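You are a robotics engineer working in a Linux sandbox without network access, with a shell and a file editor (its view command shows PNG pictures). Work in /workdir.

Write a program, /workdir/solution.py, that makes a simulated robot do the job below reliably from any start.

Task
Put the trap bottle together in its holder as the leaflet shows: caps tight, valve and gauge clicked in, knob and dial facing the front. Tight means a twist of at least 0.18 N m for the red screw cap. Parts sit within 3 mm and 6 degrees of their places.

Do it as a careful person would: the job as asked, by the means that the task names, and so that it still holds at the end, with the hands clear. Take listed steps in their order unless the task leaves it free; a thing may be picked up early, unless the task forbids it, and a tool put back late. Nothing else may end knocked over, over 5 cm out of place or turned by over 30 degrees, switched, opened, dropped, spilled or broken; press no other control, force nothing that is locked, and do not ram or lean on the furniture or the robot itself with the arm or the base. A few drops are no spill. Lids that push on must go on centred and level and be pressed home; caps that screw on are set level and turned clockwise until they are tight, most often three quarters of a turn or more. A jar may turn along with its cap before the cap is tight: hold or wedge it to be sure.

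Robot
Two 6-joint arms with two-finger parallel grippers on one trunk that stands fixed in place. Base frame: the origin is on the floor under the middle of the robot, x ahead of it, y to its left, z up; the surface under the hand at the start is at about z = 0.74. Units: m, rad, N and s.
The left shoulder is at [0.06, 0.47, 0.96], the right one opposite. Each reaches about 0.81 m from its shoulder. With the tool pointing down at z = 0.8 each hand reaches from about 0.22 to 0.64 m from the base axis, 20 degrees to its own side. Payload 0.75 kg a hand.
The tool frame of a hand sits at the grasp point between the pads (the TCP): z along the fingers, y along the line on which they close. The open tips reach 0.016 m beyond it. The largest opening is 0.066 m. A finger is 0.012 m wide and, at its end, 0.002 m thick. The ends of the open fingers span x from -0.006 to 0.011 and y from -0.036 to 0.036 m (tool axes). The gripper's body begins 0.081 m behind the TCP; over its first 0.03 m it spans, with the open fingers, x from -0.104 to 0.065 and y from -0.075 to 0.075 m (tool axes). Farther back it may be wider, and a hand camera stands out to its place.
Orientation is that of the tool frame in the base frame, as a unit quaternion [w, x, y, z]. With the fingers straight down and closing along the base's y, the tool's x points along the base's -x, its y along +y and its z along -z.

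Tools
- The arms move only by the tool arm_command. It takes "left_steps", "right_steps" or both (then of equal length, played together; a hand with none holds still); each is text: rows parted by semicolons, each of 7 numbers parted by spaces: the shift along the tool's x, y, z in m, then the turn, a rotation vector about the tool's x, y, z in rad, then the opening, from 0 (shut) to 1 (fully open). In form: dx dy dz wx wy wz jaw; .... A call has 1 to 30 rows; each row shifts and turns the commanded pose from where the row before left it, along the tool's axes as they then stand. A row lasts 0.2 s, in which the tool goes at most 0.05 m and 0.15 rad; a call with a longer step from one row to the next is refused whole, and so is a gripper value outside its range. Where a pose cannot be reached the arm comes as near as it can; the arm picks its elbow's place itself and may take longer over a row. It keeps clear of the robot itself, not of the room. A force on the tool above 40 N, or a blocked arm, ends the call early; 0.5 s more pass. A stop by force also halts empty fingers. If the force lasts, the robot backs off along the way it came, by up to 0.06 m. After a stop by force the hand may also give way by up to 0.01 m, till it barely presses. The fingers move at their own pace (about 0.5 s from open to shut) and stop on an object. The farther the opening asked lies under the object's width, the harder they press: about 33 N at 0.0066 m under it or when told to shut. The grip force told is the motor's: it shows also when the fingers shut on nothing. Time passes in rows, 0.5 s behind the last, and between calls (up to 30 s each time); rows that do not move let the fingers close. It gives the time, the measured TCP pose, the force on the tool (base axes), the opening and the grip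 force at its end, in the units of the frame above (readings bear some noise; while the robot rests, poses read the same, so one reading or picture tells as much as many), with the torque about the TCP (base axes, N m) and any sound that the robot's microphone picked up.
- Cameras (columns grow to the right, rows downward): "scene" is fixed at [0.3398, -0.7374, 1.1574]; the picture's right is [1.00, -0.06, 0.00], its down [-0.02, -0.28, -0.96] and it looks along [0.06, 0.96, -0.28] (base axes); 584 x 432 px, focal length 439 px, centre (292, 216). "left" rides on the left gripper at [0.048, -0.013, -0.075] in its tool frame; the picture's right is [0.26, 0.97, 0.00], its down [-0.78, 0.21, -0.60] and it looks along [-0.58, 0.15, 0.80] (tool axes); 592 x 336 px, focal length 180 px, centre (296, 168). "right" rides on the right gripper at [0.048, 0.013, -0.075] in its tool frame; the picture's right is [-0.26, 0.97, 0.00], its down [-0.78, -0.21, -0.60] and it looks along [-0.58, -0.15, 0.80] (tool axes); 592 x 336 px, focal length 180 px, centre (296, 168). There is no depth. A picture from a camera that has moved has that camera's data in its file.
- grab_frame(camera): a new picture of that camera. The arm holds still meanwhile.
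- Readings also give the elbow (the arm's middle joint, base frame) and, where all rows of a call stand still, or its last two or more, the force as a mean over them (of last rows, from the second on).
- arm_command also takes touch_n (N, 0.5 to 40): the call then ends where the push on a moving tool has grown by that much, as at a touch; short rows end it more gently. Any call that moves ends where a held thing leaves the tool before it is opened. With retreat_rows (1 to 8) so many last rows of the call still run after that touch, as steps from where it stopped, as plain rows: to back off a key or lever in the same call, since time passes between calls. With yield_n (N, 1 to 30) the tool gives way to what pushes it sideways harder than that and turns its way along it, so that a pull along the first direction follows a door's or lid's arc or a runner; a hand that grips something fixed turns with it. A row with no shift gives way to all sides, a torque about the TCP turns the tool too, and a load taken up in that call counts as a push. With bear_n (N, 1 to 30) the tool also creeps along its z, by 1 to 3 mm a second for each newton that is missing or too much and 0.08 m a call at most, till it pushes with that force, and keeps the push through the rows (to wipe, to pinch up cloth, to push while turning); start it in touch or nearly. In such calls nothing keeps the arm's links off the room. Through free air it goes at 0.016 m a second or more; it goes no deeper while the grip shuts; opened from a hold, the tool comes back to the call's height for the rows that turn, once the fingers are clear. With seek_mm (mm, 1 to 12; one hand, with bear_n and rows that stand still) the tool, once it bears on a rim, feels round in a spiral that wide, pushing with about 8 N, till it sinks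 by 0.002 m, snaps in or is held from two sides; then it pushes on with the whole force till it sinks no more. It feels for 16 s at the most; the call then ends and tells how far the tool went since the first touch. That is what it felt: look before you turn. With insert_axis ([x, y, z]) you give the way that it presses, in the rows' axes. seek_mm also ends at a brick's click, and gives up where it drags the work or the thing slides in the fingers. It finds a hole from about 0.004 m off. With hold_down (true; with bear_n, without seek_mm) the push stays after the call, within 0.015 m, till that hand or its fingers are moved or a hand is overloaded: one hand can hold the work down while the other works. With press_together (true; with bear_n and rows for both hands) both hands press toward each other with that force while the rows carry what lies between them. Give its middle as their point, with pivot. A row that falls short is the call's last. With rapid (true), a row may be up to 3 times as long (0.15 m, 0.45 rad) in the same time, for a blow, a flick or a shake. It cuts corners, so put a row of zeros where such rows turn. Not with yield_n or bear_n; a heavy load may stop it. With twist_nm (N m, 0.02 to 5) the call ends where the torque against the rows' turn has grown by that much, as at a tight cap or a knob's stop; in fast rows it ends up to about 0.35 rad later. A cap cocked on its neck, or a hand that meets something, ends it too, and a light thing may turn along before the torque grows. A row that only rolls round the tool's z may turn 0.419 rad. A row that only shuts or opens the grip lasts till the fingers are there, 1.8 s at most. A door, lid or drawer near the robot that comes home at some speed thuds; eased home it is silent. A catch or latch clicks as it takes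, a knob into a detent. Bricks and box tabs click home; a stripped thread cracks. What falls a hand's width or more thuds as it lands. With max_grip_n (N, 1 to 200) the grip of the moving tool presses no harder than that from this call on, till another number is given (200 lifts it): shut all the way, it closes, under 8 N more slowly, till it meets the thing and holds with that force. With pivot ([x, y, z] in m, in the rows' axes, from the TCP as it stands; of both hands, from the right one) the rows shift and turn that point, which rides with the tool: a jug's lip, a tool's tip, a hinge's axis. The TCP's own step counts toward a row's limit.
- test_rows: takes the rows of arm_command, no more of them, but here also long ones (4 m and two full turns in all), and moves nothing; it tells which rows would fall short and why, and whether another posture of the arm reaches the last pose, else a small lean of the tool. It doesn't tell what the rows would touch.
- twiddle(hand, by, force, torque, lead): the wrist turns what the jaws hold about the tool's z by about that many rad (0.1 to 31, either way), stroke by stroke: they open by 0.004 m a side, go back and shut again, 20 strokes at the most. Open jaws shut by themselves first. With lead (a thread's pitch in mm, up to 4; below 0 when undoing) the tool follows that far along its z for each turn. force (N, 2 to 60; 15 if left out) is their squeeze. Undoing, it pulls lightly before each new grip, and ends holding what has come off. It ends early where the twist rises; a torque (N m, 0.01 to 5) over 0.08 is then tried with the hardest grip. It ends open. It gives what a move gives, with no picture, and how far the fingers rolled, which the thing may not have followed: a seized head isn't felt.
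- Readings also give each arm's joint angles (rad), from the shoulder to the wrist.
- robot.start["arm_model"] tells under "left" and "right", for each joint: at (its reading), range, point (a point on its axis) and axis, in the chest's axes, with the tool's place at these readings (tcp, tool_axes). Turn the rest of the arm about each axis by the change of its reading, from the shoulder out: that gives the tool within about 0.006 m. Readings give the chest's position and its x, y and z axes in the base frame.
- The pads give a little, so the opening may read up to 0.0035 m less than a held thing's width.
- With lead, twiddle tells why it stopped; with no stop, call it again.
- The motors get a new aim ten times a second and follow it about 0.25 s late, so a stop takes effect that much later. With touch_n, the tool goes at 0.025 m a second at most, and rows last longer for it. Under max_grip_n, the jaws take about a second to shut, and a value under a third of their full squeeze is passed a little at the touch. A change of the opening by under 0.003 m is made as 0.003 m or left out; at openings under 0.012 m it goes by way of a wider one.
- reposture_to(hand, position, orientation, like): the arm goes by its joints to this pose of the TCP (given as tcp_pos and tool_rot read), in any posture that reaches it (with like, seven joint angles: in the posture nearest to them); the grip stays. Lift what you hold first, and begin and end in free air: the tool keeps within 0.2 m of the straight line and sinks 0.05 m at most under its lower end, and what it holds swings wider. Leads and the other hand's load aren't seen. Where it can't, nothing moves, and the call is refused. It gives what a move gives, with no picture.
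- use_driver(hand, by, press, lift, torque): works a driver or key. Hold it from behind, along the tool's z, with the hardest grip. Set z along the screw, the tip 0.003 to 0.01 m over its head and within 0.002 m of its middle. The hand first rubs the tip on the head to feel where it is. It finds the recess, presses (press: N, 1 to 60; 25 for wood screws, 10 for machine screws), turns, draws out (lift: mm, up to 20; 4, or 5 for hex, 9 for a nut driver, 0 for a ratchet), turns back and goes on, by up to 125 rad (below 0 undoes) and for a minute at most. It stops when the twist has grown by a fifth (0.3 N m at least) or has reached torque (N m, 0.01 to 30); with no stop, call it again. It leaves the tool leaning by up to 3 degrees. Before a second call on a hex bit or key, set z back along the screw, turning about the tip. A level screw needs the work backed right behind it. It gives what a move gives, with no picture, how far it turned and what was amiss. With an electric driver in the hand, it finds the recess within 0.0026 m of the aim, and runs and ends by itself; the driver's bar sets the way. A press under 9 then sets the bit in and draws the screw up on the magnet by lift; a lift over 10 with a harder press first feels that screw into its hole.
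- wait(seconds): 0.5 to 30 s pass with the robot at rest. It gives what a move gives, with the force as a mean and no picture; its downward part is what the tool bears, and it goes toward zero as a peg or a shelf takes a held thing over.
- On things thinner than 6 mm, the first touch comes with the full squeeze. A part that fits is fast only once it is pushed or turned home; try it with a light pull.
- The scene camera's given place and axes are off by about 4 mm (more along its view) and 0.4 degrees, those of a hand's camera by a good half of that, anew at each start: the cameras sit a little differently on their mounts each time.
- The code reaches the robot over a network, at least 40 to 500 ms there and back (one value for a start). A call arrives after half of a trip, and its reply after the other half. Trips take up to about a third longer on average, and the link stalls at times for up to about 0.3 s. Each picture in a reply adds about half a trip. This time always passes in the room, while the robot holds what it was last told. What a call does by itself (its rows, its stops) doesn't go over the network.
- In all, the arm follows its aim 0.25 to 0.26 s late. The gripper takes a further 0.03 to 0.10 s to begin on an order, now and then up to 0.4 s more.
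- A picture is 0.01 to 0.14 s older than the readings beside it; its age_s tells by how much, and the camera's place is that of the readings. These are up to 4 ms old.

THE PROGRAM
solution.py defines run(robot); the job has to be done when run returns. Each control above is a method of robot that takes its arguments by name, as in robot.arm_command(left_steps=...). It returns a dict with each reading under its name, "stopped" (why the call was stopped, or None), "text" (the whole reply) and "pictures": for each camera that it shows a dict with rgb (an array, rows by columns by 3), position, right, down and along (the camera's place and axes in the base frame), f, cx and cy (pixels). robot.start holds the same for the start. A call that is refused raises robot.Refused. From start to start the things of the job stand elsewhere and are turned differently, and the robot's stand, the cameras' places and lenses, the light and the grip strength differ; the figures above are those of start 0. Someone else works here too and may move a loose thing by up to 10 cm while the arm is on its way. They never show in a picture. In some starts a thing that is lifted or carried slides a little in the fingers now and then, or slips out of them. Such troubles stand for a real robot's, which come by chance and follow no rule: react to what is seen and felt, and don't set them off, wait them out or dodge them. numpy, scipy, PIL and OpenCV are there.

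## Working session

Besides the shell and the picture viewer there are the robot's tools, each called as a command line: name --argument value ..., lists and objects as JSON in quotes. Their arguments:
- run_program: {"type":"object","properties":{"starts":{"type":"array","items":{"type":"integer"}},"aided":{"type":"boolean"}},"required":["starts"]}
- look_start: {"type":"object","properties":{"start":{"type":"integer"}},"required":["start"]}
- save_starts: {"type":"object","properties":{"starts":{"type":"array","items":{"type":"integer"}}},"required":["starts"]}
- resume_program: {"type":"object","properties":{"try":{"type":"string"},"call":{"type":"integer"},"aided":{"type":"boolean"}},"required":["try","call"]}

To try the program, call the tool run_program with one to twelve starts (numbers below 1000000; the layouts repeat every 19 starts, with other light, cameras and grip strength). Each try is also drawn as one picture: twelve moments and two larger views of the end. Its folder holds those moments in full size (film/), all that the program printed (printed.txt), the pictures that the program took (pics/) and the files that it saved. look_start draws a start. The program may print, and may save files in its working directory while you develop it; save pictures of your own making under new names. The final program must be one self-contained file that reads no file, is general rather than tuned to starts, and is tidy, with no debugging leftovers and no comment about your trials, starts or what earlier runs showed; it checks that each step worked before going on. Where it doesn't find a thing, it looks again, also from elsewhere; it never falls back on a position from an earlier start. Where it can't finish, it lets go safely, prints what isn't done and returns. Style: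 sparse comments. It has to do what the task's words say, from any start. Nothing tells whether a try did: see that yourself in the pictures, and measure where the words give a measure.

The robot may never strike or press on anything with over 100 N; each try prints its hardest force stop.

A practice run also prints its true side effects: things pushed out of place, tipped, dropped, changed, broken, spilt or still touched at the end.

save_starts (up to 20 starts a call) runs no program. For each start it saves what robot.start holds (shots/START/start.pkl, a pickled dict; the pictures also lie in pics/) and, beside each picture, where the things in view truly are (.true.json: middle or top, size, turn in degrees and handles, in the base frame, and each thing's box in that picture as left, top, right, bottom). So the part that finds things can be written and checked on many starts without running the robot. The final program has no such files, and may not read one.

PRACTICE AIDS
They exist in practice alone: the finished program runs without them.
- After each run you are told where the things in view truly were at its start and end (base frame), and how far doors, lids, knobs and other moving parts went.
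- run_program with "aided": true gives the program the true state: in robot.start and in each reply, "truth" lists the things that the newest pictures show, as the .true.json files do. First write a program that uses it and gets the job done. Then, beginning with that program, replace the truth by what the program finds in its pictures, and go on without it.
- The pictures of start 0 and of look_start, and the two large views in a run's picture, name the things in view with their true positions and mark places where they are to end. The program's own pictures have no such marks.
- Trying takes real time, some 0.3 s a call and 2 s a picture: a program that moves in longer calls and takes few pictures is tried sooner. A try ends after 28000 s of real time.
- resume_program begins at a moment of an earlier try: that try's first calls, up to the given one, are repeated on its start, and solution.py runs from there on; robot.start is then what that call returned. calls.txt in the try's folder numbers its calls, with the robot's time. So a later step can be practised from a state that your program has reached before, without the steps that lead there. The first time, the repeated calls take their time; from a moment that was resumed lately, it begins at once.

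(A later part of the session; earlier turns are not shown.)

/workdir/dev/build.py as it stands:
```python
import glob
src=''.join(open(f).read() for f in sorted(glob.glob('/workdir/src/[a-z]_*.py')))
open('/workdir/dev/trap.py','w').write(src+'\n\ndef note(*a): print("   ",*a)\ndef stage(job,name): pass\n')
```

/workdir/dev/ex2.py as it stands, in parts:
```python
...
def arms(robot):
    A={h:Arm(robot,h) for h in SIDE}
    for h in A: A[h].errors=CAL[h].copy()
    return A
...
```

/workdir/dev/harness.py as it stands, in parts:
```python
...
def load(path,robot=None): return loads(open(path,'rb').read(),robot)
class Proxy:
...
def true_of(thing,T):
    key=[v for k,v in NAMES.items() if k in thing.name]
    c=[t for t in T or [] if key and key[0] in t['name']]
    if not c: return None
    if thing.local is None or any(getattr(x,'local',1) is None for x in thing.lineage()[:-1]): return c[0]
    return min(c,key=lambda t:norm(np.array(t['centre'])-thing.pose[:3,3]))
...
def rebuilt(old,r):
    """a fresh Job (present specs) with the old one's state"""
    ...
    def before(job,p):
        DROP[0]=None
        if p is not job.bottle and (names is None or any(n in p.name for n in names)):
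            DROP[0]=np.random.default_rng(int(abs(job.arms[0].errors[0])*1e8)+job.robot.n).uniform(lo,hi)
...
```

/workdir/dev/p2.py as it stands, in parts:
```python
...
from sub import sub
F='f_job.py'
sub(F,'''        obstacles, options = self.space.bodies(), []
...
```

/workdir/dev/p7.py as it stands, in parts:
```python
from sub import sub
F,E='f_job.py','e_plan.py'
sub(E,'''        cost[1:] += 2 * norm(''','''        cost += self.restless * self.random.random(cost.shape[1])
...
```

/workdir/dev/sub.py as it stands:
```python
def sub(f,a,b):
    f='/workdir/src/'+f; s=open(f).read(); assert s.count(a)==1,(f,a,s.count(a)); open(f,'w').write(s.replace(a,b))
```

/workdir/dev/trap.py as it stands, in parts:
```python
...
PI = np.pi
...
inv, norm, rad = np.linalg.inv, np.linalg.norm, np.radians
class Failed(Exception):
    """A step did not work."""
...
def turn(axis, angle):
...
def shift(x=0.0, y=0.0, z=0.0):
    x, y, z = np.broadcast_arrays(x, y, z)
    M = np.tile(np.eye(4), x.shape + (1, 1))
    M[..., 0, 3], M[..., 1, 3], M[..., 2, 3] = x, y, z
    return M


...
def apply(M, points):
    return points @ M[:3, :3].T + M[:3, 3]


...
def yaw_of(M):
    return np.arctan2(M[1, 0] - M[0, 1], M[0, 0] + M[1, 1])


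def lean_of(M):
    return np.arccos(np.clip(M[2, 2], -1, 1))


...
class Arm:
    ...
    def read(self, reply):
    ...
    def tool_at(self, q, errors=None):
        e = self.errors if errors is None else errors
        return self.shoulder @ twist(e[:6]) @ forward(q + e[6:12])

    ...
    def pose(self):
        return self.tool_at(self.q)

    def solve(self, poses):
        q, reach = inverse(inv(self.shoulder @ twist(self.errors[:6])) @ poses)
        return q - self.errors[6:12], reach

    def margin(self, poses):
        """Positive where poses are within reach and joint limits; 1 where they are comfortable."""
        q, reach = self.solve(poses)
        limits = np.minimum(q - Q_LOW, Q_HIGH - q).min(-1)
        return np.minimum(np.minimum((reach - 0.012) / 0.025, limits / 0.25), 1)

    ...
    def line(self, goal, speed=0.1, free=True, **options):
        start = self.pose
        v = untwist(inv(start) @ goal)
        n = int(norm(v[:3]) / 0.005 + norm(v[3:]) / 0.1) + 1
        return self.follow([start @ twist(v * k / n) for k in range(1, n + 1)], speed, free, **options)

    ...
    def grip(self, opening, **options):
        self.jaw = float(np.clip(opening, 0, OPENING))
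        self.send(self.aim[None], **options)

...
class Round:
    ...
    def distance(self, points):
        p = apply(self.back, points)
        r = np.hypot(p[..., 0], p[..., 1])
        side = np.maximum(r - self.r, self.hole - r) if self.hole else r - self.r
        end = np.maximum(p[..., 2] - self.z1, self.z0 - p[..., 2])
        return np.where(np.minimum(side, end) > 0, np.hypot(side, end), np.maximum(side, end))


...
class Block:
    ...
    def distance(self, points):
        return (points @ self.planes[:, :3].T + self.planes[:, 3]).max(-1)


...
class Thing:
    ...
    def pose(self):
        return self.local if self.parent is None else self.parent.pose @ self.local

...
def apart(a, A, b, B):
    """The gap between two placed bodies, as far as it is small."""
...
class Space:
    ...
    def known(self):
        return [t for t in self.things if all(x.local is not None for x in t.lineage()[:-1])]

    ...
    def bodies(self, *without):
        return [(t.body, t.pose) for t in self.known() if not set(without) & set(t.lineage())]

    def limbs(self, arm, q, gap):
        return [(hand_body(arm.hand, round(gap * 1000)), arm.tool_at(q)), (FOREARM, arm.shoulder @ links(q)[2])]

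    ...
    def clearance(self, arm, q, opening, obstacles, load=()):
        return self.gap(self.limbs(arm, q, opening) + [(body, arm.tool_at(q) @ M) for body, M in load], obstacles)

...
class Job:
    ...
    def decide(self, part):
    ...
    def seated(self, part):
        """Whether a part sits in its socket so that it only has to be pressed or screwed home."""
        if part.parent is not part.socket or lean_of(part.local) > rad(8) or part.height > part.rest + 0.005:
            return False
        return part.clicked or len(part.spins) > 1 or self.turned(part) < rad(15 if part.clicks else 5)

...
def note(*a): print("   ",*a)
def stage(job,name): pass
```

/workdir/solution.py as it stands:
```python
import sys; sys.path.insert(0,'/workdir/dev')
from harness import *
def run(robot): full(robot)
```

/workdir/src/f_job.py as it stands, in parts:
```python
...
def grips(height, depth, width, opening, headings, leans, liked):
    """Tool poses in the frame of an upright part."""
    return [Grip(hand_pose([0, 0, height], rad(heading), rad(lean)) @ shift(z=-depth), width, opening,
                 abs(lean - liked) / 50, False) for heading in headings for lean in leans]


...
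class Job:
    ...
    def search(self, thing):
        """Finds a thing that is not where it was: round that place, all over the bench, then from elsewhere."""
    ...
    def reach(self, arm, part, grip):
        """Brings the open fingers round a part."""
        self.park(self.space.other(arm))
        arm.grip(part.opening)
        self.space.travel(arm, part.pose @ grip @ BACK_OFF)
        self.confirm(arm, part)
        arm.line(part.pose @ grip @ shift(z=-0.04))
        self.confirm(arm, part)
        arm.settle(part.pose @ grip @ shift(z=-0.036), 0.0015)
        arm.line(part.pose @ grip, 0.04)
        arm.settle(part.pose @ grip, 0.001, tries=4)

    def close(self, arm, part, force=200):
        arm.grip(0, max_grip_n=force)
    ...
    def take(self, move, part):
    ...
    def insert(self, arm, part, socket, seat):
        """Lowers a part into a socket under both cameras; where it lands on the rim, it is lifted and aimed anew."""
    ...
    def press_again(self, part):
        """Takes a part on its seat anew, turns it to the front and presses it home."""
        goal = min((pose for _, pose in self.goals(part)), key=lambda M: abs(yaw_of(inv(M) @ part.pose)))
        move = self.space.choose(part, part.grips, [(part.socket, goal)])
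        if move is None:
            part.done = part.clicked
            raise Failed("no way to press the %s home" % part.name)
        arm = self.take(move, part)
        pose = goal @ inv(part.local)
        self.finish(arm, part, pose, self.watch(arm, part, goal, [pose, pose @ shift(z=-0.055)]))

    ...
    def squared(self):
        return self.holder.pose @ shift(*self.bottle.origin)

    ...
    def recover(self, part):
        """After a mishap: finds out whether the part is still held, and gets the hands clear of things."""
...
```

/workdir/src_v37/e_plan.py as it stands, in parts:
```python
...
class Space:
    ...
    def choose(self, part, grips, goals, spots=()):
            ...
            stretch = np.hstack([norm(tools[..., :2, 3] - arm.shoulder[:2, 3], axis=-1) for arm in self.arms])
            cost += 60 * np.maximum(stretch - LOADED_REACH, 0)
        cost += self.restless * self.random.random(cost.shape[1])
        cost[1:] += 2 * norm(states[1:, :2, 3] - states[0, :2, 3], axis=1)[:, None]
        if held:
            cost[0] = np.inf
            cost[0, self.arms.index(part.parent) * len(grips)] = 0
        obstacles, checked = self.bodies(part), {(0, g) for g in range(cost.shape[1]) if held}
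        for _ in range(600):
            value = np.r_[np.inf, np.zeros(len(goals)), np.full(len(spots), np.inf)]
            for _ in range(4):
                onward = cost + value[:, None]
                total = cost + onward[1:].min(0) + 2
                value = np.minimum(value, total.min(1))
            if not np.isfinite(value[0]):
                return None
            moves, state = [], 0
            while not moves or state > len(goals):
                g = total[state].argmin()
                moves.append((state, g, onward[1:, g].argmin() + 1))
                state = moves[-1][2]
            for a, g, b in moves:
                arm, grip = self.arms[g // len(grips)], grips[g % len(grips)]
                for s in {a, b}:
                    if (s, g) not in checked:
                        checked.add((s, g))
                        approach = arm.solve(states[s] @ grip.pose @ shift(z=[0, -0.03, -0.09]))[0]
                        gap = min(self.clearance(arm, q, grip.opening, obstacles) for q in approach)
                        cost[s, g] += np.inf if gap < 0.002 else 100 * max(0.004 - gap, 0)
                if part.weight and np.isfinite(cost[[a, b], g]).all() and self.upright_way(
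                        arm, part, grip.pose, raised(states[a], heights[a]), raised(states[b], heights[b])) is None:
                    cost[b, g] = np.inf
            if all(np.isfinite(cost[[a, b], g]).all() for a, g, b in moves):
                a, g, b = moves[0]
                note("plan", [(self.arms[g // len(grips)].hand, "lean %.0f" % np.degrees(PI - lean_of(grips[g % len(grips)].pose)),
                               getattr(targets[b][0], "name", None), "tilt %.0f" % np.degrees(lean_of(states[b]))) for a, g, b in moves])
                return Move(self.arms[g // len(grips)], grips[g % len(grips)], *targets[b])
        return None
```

```bash
cd /workdir; cat > dev/t45.py <<'E'
import sys,glob; sys.path.insert(0,'/workdir/dev')
from harness import *
d='/workdir/runs/046_start184'
S=pickle.load(open(d+'/sent.pkl','rb'))
print([f.split('/')[-1] for f in sorted(glob.glob(d+'/*_3[3-5]?.pkl'))])
j,views,part=load(d+'/confirm_338.pkl')
arm=j.arms[0]; cap=part[0]
print('cap',cap.pose[:3,3]*1e3,'holder',j.holder.pose[:3,3]*1e3,[ (t.name,t.pose[:3,3]*1e3) for t in j.stores], 'true',true_of(cap,views[0].truth))
goal=cap.pose@cap.grip.pose
print('goal',goal[:3,3]*1e3,'z',goal[:3,2]*100,'y',goal[:3,1]*100,'q',np.degrees(arm.solve(goal)[0]),'margin',arm.margin(goal))
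q=arm.solve(goal)[0]
for t in j.space.known():
    g=min(apart(*a,t.body,t.pose) for a in j.space.limbs(arm,q,cap.opening))
    if g<0.03: print(t.name,'%.1f'%(g*1e3))
pts=np.vstack([apply(M,b.skin) for b,M in j.space.limbs(arm,q,cap.opening)])
print('room',[round(s.distance(pts).min()*1e3,1) for s in j.space.room],'lowest',pts[:,2].min())
for s in S:
    if 335<=s['n']<=347 and s['hand']=='left':
        print(s['n'],s['caller'][-4:],len(s['aims']),'pos',arm.tool_at(s['q'])[:3,3]*1e3,'aim-q',(s['aims'][-1]-s['q'])*1e3,'F',s['force'],'gap %.1f'%(s['gap']*1e3))
ims=[]
for n in (336,338):
    jj,vv,pp=load(d+'/confirm_%d.pkl'%n); ims.append(vv[0].picture['rgb'][...,::-1])
cv2.imwrite('/workdir/v/fs.png',np.hstack(ims))
E
python dev/t45.py
```

```text
['confirm_336.pkl', 'confirm_338.pkl', 'confirm_350.pkl', 'confirm_352.pkl', 'inspect_358.pkl', 'search_332.pkl', 'stage_332.pkl', 'stage_342.pkl', 'stage_358.pkl']
cap [475.4 161.8 740. ] holder [483.6  38.4 740.9] [('stand', array([552.7, 182.4, 740. ])), ('block', array([358.7, -17.1, 740. ]))] true {'name': 'red screw cap', 'centre': [0.475, 0.164, 0.749], 'size': [0.034, 0.034, 0.019], 'yaw': -79.0, 'tilt': 0, 'foot_top_z': [0.74, 0.759]}
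goal [471.2 161.  759. ] z [ 60.6  10.7 -78.8] y [-17.4  98.5  -0. ] q [ -48.7   41.3   98.5   63.1   36.2 -111.3] margin 1.0
holder 6.1
stand 25.5
bottle 2.6
long tube 17.8
right cap 7.3
room [np.float64(100.3), np.float64(6.1), np.float64(177.4), np.float64(394.3), np.float64(374.3), np.float64(223.6)] lowest 0.742098604953228
335 ['travel', 'travel', 'track', 'track'] 15 pos [430.4 138.  838.2] aim-q [ -1.4 -28.9  13.2  22.6   4.2   6.4] F [-1.5  3.2  0.9] gap 47.6
337 ['line', 'follow', 'track', 'track'] 4 pos [448.5 155.  784.3] aim-q [  6.6 -36.9  27.9  21.7   2.8  11. ] F [-1.2  1.2  2.1] gap 47.6
339 ['settle', 'follow', 'track', 'track'] 1 pos [450.3 155.4 785.6] aim-q [  7.4 -63.1  32.8  15.1   3.9  15.7] F [ 1.9 -2.9 -1.6] gap 47.6
340 ['settle', 'follow', 'track', 'track'] 1 pos [450.  156.9 787.5] aim-q [  5.5 -60.6  32.1  10.5   9.1  20.4] F [ 2.5 -2.3 -3. ] gap 47.6
341 ['line', 'follow', 'track', 'track'] 6 pos [468.7 157.1 763.9] aim-q [ 14.9 -18.9   8.3  22.9   3.9  18.5] F [-18.7  16.5  16.5] gap 47.6
342 ['settle', 'follow', 'track', 'track'] 1 pos [468.3 158.  764.8] aim-q [23.7 -7.9  7.7 35.9 -2.4 20.6] F [-9.1  7.8  6.5] gap 47.6
343 ['install', 'recover', 'back_off', 'grip'] 1 pos [468.2 157.9 764.9] aim-q [ 10.1 -35.8  19.4  18.9   7.9  19.3] F [-7.4  6.2  5.8] gap 47.6
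344 ['line', 'follow', 'track', 'track'] 3 pos [455.6 157.4 778.4] aim-q [  4.7 -52.4  20.9   0.4  17.6  33.2] F [ 3.2 -2.5 -2. ] gap 47.6
345 ['line', 'follow', 'track', 'track'] 3 pos [443.  158.3 792.6] aim-q [  1.2 -50.2  17.4   1.5  20.6  41.7] F [ 2.5 -2.5 -2.9] gap 47.6
346 ['line', 'follow', 'track', 'track'] 3 pos [430.1 156.6 808.4] aim-q [  3.3 -49.   16.5  -3.9  21.   45.2] F [ 3.  -2.6 -2.1] gap 47.6
```

View /workdir/v/fs.png

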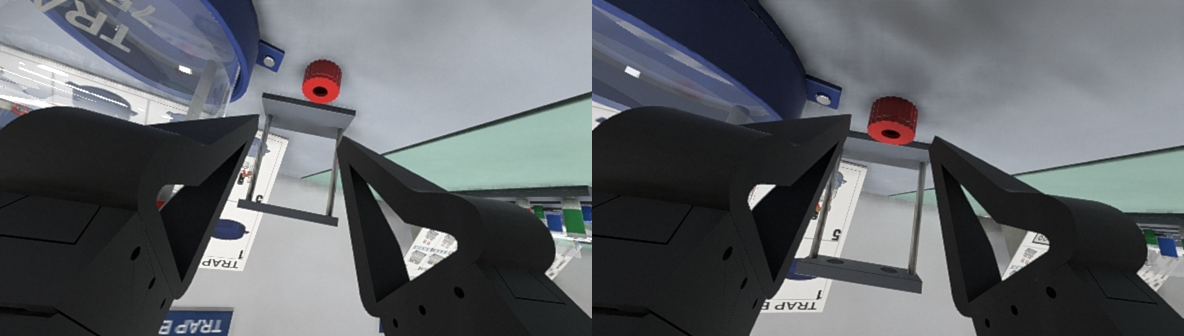

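```bash
cd /workdir; cp -r src src_v38; cat > dev/t46.py <<'E'
import sys,glob; sys.path.insert(0,'/workdir/dev')
from harness import *
import trap
trap.note=lambda *a:None
from multiprocessing import Pool
def one(d):
    out=[]
    st=sorted(glob.glob(d+'/stage_*.pkl'),key=lambda f:int(f.split('_')[-1][:-4]))
    for s in st:
        j=rebuilt(load(s),None)
        todo=[p for p in j.parts if not p.done]
        if not todo or any(t.lost for t in j.space.things): continue
        p=todo[0]
        if p.parent in j.arms or j.seated(p): continue
        t=time.time()
        try: m=j.decide(p)
        except Failed as e: out.append((s,p.name,None)); continue
        t=time.time()-t
        obst=j.space.bodies(p); gaps=[]; mar=[]
        for M in (p.pose,m.pose):
            P=M@m.grip.pose@shift(z=[0,-0.03,-0.09])
            gaps.append(min(j.space.clearance(m.arm,q,m.grip.opening,obst) for q in m.arm.solve(P)[0])*1e3); mar.append(m.arm.margin(P).min())
        out.append((s,p.name,dict(hand=m.arm.hand,grip=m.grip.pose,lean=np.degrees(PI-lean_of(m.grip.pose)),gaps=gaps,mar=mar,t=t,to=getattr(m.parent,'name',None))))
    return out
if __name__=='__main__':
    ds=sorted(glob.glob('/workdir/runs/046*')+glob.glob('/workdir/runs/042*')+glob.glob('/workdir/runs/036*'))
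    with Pool(4) as P: R=sum(P.map(one,ds),[])
    pickle.dump(R,open('/workdir/dev/%s.pkl'%sys.argv[1],'wb'))
    for name in ('bottle','long tube','short tube','left cap','right cap','valve','gauge'):
        r=[x[2] for x in R if x[1]==name and x[2]]
        g=np.array([x['gaps'] for x in r]); m=np.array([min(x['mar']) for x in r])
        print(name,len(r),'none',sum(x[1]==name and not x[2] for x in R),'from',np.percentile(g[:,0],[0,10,50]),'to',np.percentile(g[:,1],[0,10,50]),'margin*10',np.percentile(m,[0,10,50])*10,'t max %.1f'%max(x['t'] for x in r))
E
nproc; OMP_NUM_THREADS=1 timeout 560 python dev/t46.py old
cat > dev/t47.py <<'E'
import sys,glob; sys.path.insert(0,'/workdir/dev')
from harness import *
F=[]
for d in sorted(glob.glob('/workdir/runs/046*')+glob.glob('/workdir/runs/042*')+glob.glob('/workdir/runs/036*')):
    try: S=pickle.load(open(d+'/sent.pkl','rb'))
    except Exception: continue
    for s in S:
        if 'reach' in s['caller'] and ('line' in s['caller'] or 'settle' in s['caller']): F.append((round(float(norm(s['force'])),1),d[-12:],s['n']))
F.sort(reverse=True); print(len(F),F[:14],np.percentile([f[0] for f in F],[50,90,99]))
E
python dev/t47.py
```

```text
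2
bottle 65 none 0 from [16.9 40.  40. ] to [14. 40. 40.] margin*10 [3.  7.2 8.8] t max 1.8
long tube 35 none 0 from [7.9 8.1 8.4] to [7.5 7.5 7.8] margin*10 [ 8.2 10.  10. ] t max 0.1
short tube 35 none 0 from [7.7 7.8 9. ] to [5.4 7.5 7.5] margin*10 [ 6.5  9.6 10. ] t max 0.1
left cap 35 none 0 from [2.8 6.2 6.2] to [11.  11.9 12. ] margin*10 [10. 10. 10.] t max 0.1
right cap 38 none 0 from [2.6 3.8 6.2] to [7.  7.1 7.9] margin*10 [ 4.9 10.  10. ] t max 1.5
valve 36 none 0 from [ 2.9  7.8 23.1] to [ 2.8  3.6 10.2] margin*10 [ 5.   5.6 10. ] t max 0.3
gauge 35 none 0 from [ 5.3  8.9 15.3] to [13.8 13.9 15.1] margin*10 [ 2.7  3.9 10. ] t max 0.0
1939 [(29.9, '046_start184', 341), (13.6, '046_start184', 342), (12.7, '046_start181', 311), (10.0, '042_start157', 289), (9.8, '036_start147', 328), (9.5, '046_start179', 318), (9.5, '046_start173', 381), (9.5, '042_start151', 457), (9.5, '036_start140', 475), (9.4, '046_start181', 218), (9.3, '042_start156', 66), (9.2, '046_start181', 136), (9.1, '046_start181', 310), (9.1, '046_start181', 217)] [4.1 7.  8.9]
```

```bash
cd /workdir; cat > dev/p3.py <<'E'
import sys; sys.path.insert(0,'/workdir/dev')
from sub import sub
F='e_plan.py'
sub(F,'''            for a, g, b in moves:
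                arm, grip = self.arms[g // len(grips)], grips[g % len(grips)]
''','''            hoped = sum(cost[[a, b], g].sum() for a, g, b in moves)
            for a, g, b in moves:
                arm, grip = self.arms[g // len(grips)], grips[g % len(grips)]
''')
sub(F,'''100 * max(0.004 - gap, 0)''','''150 * max(0.006 - gap, 0)''')
sub(F,'''            if all(np.isfinite(cost[[a, b], g]).all() for a, g, b in moves):
''','''            # A way that has turned out to be cramped is weighed against the others once more.
            if sum(cost[[a, b], g].sum() for a, g, b in moves) < hoped + 0.1 + (rounds > 150) * 1e3:
''')
sub(F,'''        for _ in range(600):
''','''        for rounds in range(600):
''')
F='f_job.py'
sub(F,'''        arm.line(part.pose @ grip, 0.04)
''','''        arm.line(part.pose @ grip, 0.04)
        if norm(arm.force) > 20:
            raise Failed("the hand has met something beside the %s" % part.name)
''')
E
python dev/p3.py && python dev/build.py && OMP_NUM_THREADS=1 timeout 560 python dev/t46.py new; python - <<'E'
import pickle,numpy as np
np.set_printoptions(precision=1,suppress=True)
a=pickle.load(open('/workdir/dev/old.pkl','rb')); b=pickle.load(open('/workdir/dev/new.pkl','rb'))
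n=0
for x,y in zip(a,b):
    assert x[0]==y[0]
    if x[2] and y[2] and (x[2]['hand']!=y[2]['hand'] or not np.allclose(x[2]['grip'],y[2]['grip'])):
        n+=1; f=lambda d:'%s lean %.0f gaps %s margin %s to %s'%(d['hand'],d['lean'],np.array(d['gaps']),np.array(d['mar']),d['to'])
        print(x[0][14:],x[1],'|',f(x[2]),'->',f(y[2]),'%.1fs'%y[2]['t'])
print(n,len(a))
E
```

```text
bottle 65 none 0 from [16.9 40.  40. ] to [14. 40. 40.] margin*10 [3.  7.2 8.8] t max 1.8
long tube 35 none 0 from [7.9 8.1 8.4] to [7.5 7.5 7.8] margin*10 [ 8.2 10.  10. ] t max 0.1
short tube 35 none 0 from [7.7 7.8 9. ] to [5.4 7.5 7.5] margin*10 [ 6.5  9.6 10. ] t max 0.1
left cap 35 none 0 from [6.2 6.2 6.2] to [11.  11.9 12. ] margin*10 [10. 10. 10.] t max 0.1
right cap 38 none 0 from [3.4 6.2 6.2] to [7.  7.1 7.8] margin*10 [ 4.9  8.6 10. ] t max 1.6
valve 36 none 0 from [ 6.8  7.8 23.4] to [ 3.8  6.5 10.3] margin*10 [ 5.   5.4 10. ] t max 0.4
gauge 35 none 0 from [ 6.1 12.6 15.3] to [13.8 13.9 15.2] margin*10 [ 2.7  3.9 10. ] t max 0.1
036_start139/stage_183.pkl left cap | left lean 30 gaps [ 3.6 12. ] margin [1. 1.] to bottle -> left lean 30 gaps [ 6.2 12. ] margin [1. 1.] to bottle 0.1s
036_start142/stage_408.pkl valve | left lean 25 gaps [23.9  3.9] margin [0.9 0.9] to bottle -> left lean 25 gaps [24.4 11.7] margin [0.7 1. ] to bottle 0.4s
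036_start144/stage_254.pkl right cap | left lean 30 gaps [3.8 7. ] margin [1. 1.] to bottle -> left lean 30 gaps [ 6.2 12. ] margin [1. 1.] to bottle 0.1s
036_start147/stage_275.pkl right cap | left lean 30 gaps [3.9 7.8] margin [1. 1.] to bottle -> left lean 30 gaps [6.2 7.8] margin [1. 1.] to bottle 0.1s
036_start147/stage_383.pkl valve | right lean 35 gaps [7.9 3.7] margin [1. 1.] to bottle -> left lean 35 gaps [23.4 10.4] margin [0.5 1. ] to bottle 0.1s
042_start149/stage_418.pkl valve | right lean 35 gaps [7.7 3.5] margin [0.6 1. ] to bottle -> right lean 45 gaps [8.  8.8] margin [1. 1.] to bottle 0.2s
042_start150/stage_389.pkl valve | left lean 35 gaps [ 2.9 10.3] margin [1. 1.] to bottle -> left lean 35 gaps [9.7 4.3] margin [1. 1.] to bottle 0.2s
042_start151/stage_316.pkl right cap | left lean 30 gaps [ 3.7 12. ] margin [1. 1.] to bottle -> left lean 30 gaps [ 6.2 12. ] margin [1. 1.] to bottle 0.1s
042_start151/stage_405.pkl valve | left lean 35 gaps [23.2  2.8] margin [1. 1.] to bottle -> left lean 35 gaps [23.7 11.1] margin [1. 1.] to bottle 0.1s
042_start152/stage_389.pkl valve | left lean 35 gaps [22.8  3.7] margin [1. 1.] to bottle -> left lean 35 gaps [23.6 10.9] margin [1. 1.] to bottle 0.1s
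042_start153/stage_417.pkl valve | left lean 35 gaps [22.9  4. ] margin [1. 1.] to bottle -> left lean 35 gaps [23.7 11.1] margin [0.6 1. ] to bottle 0.2s
042_start160/stage_396.pkl valve | left lean 35 gaps [23.1  3.3] margin [0.6 1. ] to bottle -> right lean 45 gaps [7.7 9.4] margin [0.7 1. ] to bottle 0.2s
042_start160/stage_434.pkl valve | left lean 35 gaps [23.1  3.3] margin [0.6 1. ] to bottle -> right lean 45 gaps [6.8 9.4] margin [0.7 1. ] to bottle 0.2s
046_start173/stage_331.pkl right cap | right lean 30 gaps [ 4.6 12. ] margin [1. 1.] to bottle -> right lean 30 gaps [ 6.2 12. ] margin [1. 1.] to bottle 0.1s
046_start177/stage_437.pkl gauge | left lean 40 gaps [ 5.3 13.9] margin [1. 1.] to valve -> right lean 50 gaps [15.4 15.2] margin [1. 1.] to valve 0.1s
046_start178/stage_318.pkl right cap | left lean 30 gaps [ 5.1 12. ] margin [1. 1.] to bottle -> left lean 30 gaps [ 6.2 12. ] margin [1. 1.] to bottle 0.1s
046_start184/stage_332.pkl right cap | left lean 38 gaps [ 2.6 11.9] margin [1. 1.] to bottle -> left lean 30 gaps [6.2 7.1] margin [0.5 1. ] to bottle 0.6s
046_start184/stage_342.pkl right cap | left lean 38 gaps [ 2.6 11.9] margin [1. 1.] to bottle -> left lean 30 gaps [6.2 7.1] margin [0.5 1. ] to bottle 0.4s
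046_start186/stage_205.pkl left cap | left lean 30 gaps [ 2.8 12. ] margin [1. 1.] to bottle -> left lean 30 gaps [ 6.2 12. ] margin [1. 1.] to bottle 0.1s
046_start186/stage_402.pkl valve | left lean 35 gaps [22.8  4.1] margin [0.6 1. ] to bottle -> right lean 45 gaps [7.1 9.5] margin [0.9 1. ] to bottle 0.1s
046_start188/stage_402.pkl valve | left lean 35 gaps [ 3.5 11. ] margin [1. 1.] to bottle -> left lean 35 gaps [10.9  4.1] margin [1. 1.] to bottle 0.1s
21 279
```

```bash
cd /workdir; cat > dev/t48.py <<'E'
import glob,re,numpy as np
for name in ('valve','gauge'):
    two,one,hov=[],[],[]
    for f in sorted(glob.glob('/workdir/runs/046*/log.txt')+glob.glob('/workdir/runs/042*/log.txt')+glob.glob('/workdir/runs/036*/log.txt')):
        L=open(f).read().split('\n')
        for a,b in zip(L,L[1:]):
            if 'locate '+name in a and 'truth' in b:
                m=re.search(name+r': d\[[^\]]*\] yaw (-?\d+)/(-?\d+)',b)
                if not m: continue
                e=int(m[1])-int(m[2]); z=float(a.split('off [')[1].replace('-',' -').split()[2])
                n=a.count('], [')+1
                (hov if z>14 else two if n==2 else one).append(e)
    for t,v in (('hover',hov),('seated, two cameras',two),('seated, one camera',one)):
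        v=np.array(v); print(name,t,len(v),'mean %.1f sd %.1f'%(v.mean(),v.std()),'range',v.min(),v.max())
E
python dev/t48.py
cat > dev/p4.py <<'E'
import sys; sys.path.insert(0,'/workdir/dev')
from sub import sub
F='e_plan.py'
sub(F,'''            # A way that has turned out to be cramped is weighed against the others once more.
            if sum(cost[[a, b], g].sum() for a, g, b in moves) < hoped + 0.1 + (rounds > 150) * 1e3:
''','''            # A way that has turned out to be cramped is weighed against the others once more.
            if sum(cost[[a, b], g].sum() for a, g, b in moves) < (hoped + 0.1 if rounds < 150 else np.inf):
''')
F='f_job.py'
sub(F,'''        arm = self.take(move, part)
        pose = goal @ inv(part.local)
''','''        yaw = yaw_of(part.pose)
        arm = self.take(move, part)
        # The hand's camera alone judges the turn of a round part worse than the two that saw it before.
        if part is not self.gauge:
            part.local = part.local @ turn(2, yaw - yaw_of(part.pose))
        pose = goal @ inv(part.local)
''')
E
python dev/p4.py && python dev/build.py
cat > dev/t49.py <<'E'
import sys,glob; sys.path.insert(0,'/workdir/dev')
from harness import *
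import trap
trap.note=lambda *a:None
out={}
for s in sorted(glob.glob('/workdir/runs/03[0-2]*/stage_*.pkl')+glob.glob('/workdir/runs/02[7-9]*/stage_*.pkl')):
    try: j=rebuilt(load(s),None)
    except Exception: continue
    for p in j.parts:
        if not p.done and p.parent is None and p.local is not None and lean_of(p.pose)>0.5 and p.socket in j.space.known() and len(out)<40:
            t=time.time()
            try: j.decide(p); ok=1
            except Failed: ok=0
            except Exception as e: continue
            out[s+p.name]=(ok,time.time()-t)
v=np.array(list(out.values())); print(len(v),'planned',v[:,0].sum(),'time mean %.1f max %.1f'%(v[:,1].mean(),v[:,1].max()))
E
OMP_NUM_THREADS=1 timeout 270 python dev/t49.py
```

```text
valve hover 66 mean 0.6 sd 1.3 range -3 4
valve seated, two cameras 39 mean 0.6 sd 1.1 range -2 3
valve seated, one camera 8 mean 3.2 sd 0.8 range 2 4
gauge hover 89 mean -0.0 sd 1.1 range -3 3
gauge seated, two cameras 37 mean 0.2 sd 1.0 range -2 2
gauge seated, one camera 4 mean -1.8 sd 1.3 range -3 0
40 planned 33.0 time mean 0.9 max 3.6
```

```bash
cd /workdir; cp dev/trap.py /tmp/trap_new.py; python - <<'E'
import glob
src=''.join(open(f).read() for f in sorted(glob.glob('/workdir/src_v38/[a-z]_*.py')))
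open('/workdir/dev/trap.py','w').write(src+'\n\ndef note(*a): print("   ",*a)\ndef stage(job,name): pass\n')
E
OMP_NUM_THREADS=1 timeout 270 python dev/t49.py; python dev/build.py; cmp dev/trap.py /tmp/trap_new.py && echo restored
python dev/final.py /workdir/solution.py; cp -r src src_v39; cp solution.py dev/solution_v39.py; wc solution.py; awk 'length>120' solution.py | wc -l; grep -n "note(\|stage(\|# dev\|open(\|pickle\|truth" solution.py; python -m pyflakes solution.py 2>/dev/null; diff dev/solution_v37.py solution.py
```

```text
40 planned 33.0 time mean 0.7 max 2.4
restored
unused in match_blue {'things'}
unused in places {'score'}
unused in edges {'eye'}
long lines [] 1832 lines
 1831 11105 91745 solution.py
0
1055c1055
<         for _ in range(600):
---
>         for rounds in range(600):
1067a1068
>             hoped = sum(cost[[a, b], g].sum() for a, g, b in moves)
1075c1076
<                         cost[s, g] += np.inf if gap < 0.002 else 100 * max(0.004 - gap, 0)
---
>                         cost[s, g] += np.inf if gap < 0.002 else 150 * max(0.006 - gap, 0)
1079c1080,1081
<             if all(np.isfinite(cost[[a, b], g]).all() for a, g, b in moves):
---
>             # A way that has turned out to be cramped is weighed against the others once more.
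>             if sum(cost[[a, b], g].sum() for a, g, b in moves) < (hoped + 0.1 if rounds < 150 else np.inf):
1124a1127,1133
> def port_grips():
>     """Pinches of the port at the bottle's foot, swung about the port's axis."""
>     return [Grip(shift(0.077, 0, 0.019) @ turn(0, rad(swing)) @ hand_pose([0, 0, 0], PI, rad(lean), rad(roll))
>                  @ shift(z=-0.01), 0.0228, 0.036, abs(swing) / 50 + abs(lean - 35) / 100 + roll / 500, False)
>             for swing, lean, roll in itertools.product((-20, 0, 20), (15, 25, 35, 42), (0, 180))]
> 
> 
1393d1401
<         hunt(views, part, known, part.slid() if held else part.askew(), part.play if held else 2 * ON_SEAT)
1398c1406,1408
<         loose[part] = part.play if held else ON_SEAT
---
>         if not part.done:
>             hunt(views, part, known, part.slid() if held else part.askew(), part.play if held else 2 * ON_SEAT)
>             loose[part] = part.play if held else ON_SEAT
1440c1450
<         """The bottle has play in its notch, so a knob or dial is aimed midway between the fronts of what bears it."""
---
>         """Where a part is to go. The dial is aimed midway between the knob and the bottle's front."""
1442,1444c1452,1453
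<         if part.clicks:
<             fronts = [yaw_of(inv(seat) @ thing.pose) for thing in part.socket.lineage()[:-1]]
<             seat = seat @ turn(2, (min(fronts) + max(fronts)) / 2)
---
>         if part is self.gauge:
>             seat = seat @ turn(2, -yaw_of(part.socket.local) / 2)
1478a1488,1489
>         if norm(arm.force) > 20:
>             raise Failed("the hand has met something beside the %s" % part.name)
1642a1654
>         yaw = yaw_of(part.pose)
1643a1656,1658
>         # The hand's camera alone judges the turn of a round part worse than the two that saw it before.
>         if part is not self.gauge:
>             part.local = part.local @ turn(2, yaw - yaw_of(part.pose))
1694a1710,1746
>     def pinch_plan(self):
>         """The arm and the grip with which the bottle's port is best reached."""
>         around, options = [self.space.bodies(self.bottle)] + 3 * [self.space.bodies()], []
>         for arm, grip in itertools.product(self.arms, port_grips()):
>             poses = np.array([self.squared() @ grip.pose, *self.bottle.pose @ grip.pose @ shift(z=[0, -0.03, -0.09])])
>             margin = arm.margin(poses).min()
>             if margin > 0.1:
>                 gap = min(self.space.clearance(arm, q, grip.opening, b) for q, b in zip(arm.solve(poses)[0], around))
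>                 if gap > 0.001:
>                     options.append(((1 - margin) ** 2 + grip.dislike + 400 * max(0.004 - gap, 0), arm, grip))
>         if not options:
>             raise Failed("no way to reach the bottle's port")
>         return min(options, key=lambda option: option[0])[1:]
> 
>     def squared(self):
>         return self.holder.pose @ shift(*self.bottle.origin)
> 
>     def square(self):
>         """The bottle has turned along with the caps; a light pinch of its port turns it back to the front."""
>         bottle = self.bottle
>         for _ in range(3):
>             if self.turned(bottle) < rad(1.2):
>                 return
>             try:
>                 arm, bottle.grip = self.pinch_plan()
>                 self.reach(arm, bottle, bottle.grip.pose)
>                 arm.settle(self.squared() @ bottle.grip.pose, 0.0006, slack_z=4)
>                 arm.grip(0, max_grip_n=12)
>                 bottle.local = shift(*bottle.origin)
>                 arm.grip(bottle.opening, max_grip_n=200)
>                 arm.line(arm.pose @ shift(z=-0.045), 0.06)
>                 self.measure(bottle, self.holder, [arm])
>             except Failed as failure:
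>                 self.recover(bottle)
>         if self.turned(bottle) > rad(3):
>             print("The bottle stands against one side of its notch.")
> 
1773a1826
>         job.square()
```

```bash
cd /workdir; cat > dev/p5.py <<'E'
import sys; sys.path.insert(0,'/workdir/dev')
from sub import sub
F='f_job.py'
sub(F,'''            except Failed as failure:
                note("TROUBLE", failure)
                self.recover(bottle)
''','''            except Failed:
                note("TROUBLE", "in squaring")
                with contextlib.suppress(Failed):
                    self.recover(bottle)
''')
sub(F,'''    def squared(self):
''','''    def squared(self):
        """The bottle's pose if it faced the front where it stands."""
''')
E
python dev/p5.py && python dev/build.py && python dev/final.py /workdir/solution.py; rm -rf src_v39; cp -r src src_v39; cp solution.py dev/solution_v39.py; python -c "import ast;ast.parse(open('/workdir/solution.py').read());print('ok')"; grep -n "def squared" -A26 solution.py; md5sum solution.py
```

```text
unused in match_blue {'things'}
unused in places {'score'}
unused in edges {'eye'}
long lines [] 1834 lines
ok
1724:    def squared(self):
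1725-        """The bottle's pose if it faced the front where it stands."""
1726-        return self.holder.pose @ shift(*self.bottle.origin)
1727-
1728-    def square(self):
1729-        """The bottle has turned along with the caps; a light pinch of its port turns it back to the front."""
1730-        bottle = self.bottle
1731-        for _ in range(3):
1732-            if self.turned(bottle) < rad(1.2):
1733-                return
1734-            try:
1735-                arm, bottle.grip = self.pinch_plan()
1736-                self.reach(arm, bottle, bottle.grip.pose)
1737-                arm.settle(self.squared() @ bottle.grip.pose, 0.0006, slack_z=4)
1738-                arm.grip(0, max_grip_n=12)
1739-                bottle.local = shift(*bottle.origin)
1740-                arm.grip(bottle.opening, max_grip_n=200)
1741-                arm.line(arm.pose @ shift(z=-0.045), 0.06)
1742-                self.measure(bottle, self.holder, [arm])
1743-            except Failed:
1744-                with contextlib.suppress(Failed):
1745-                    self.recover(bottle)
1746-        if self.turned(bottle) > rad(3):
1747-            print("The bottle stands against one side of its notch.")
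1748-
1749-    def recover(self, part):
1750-        """After a mishap: finds out whether the part is still held, and gets the hands clear of things."""
7b0d80fa9ba36a9028526e33838d74eb  solution.py
```

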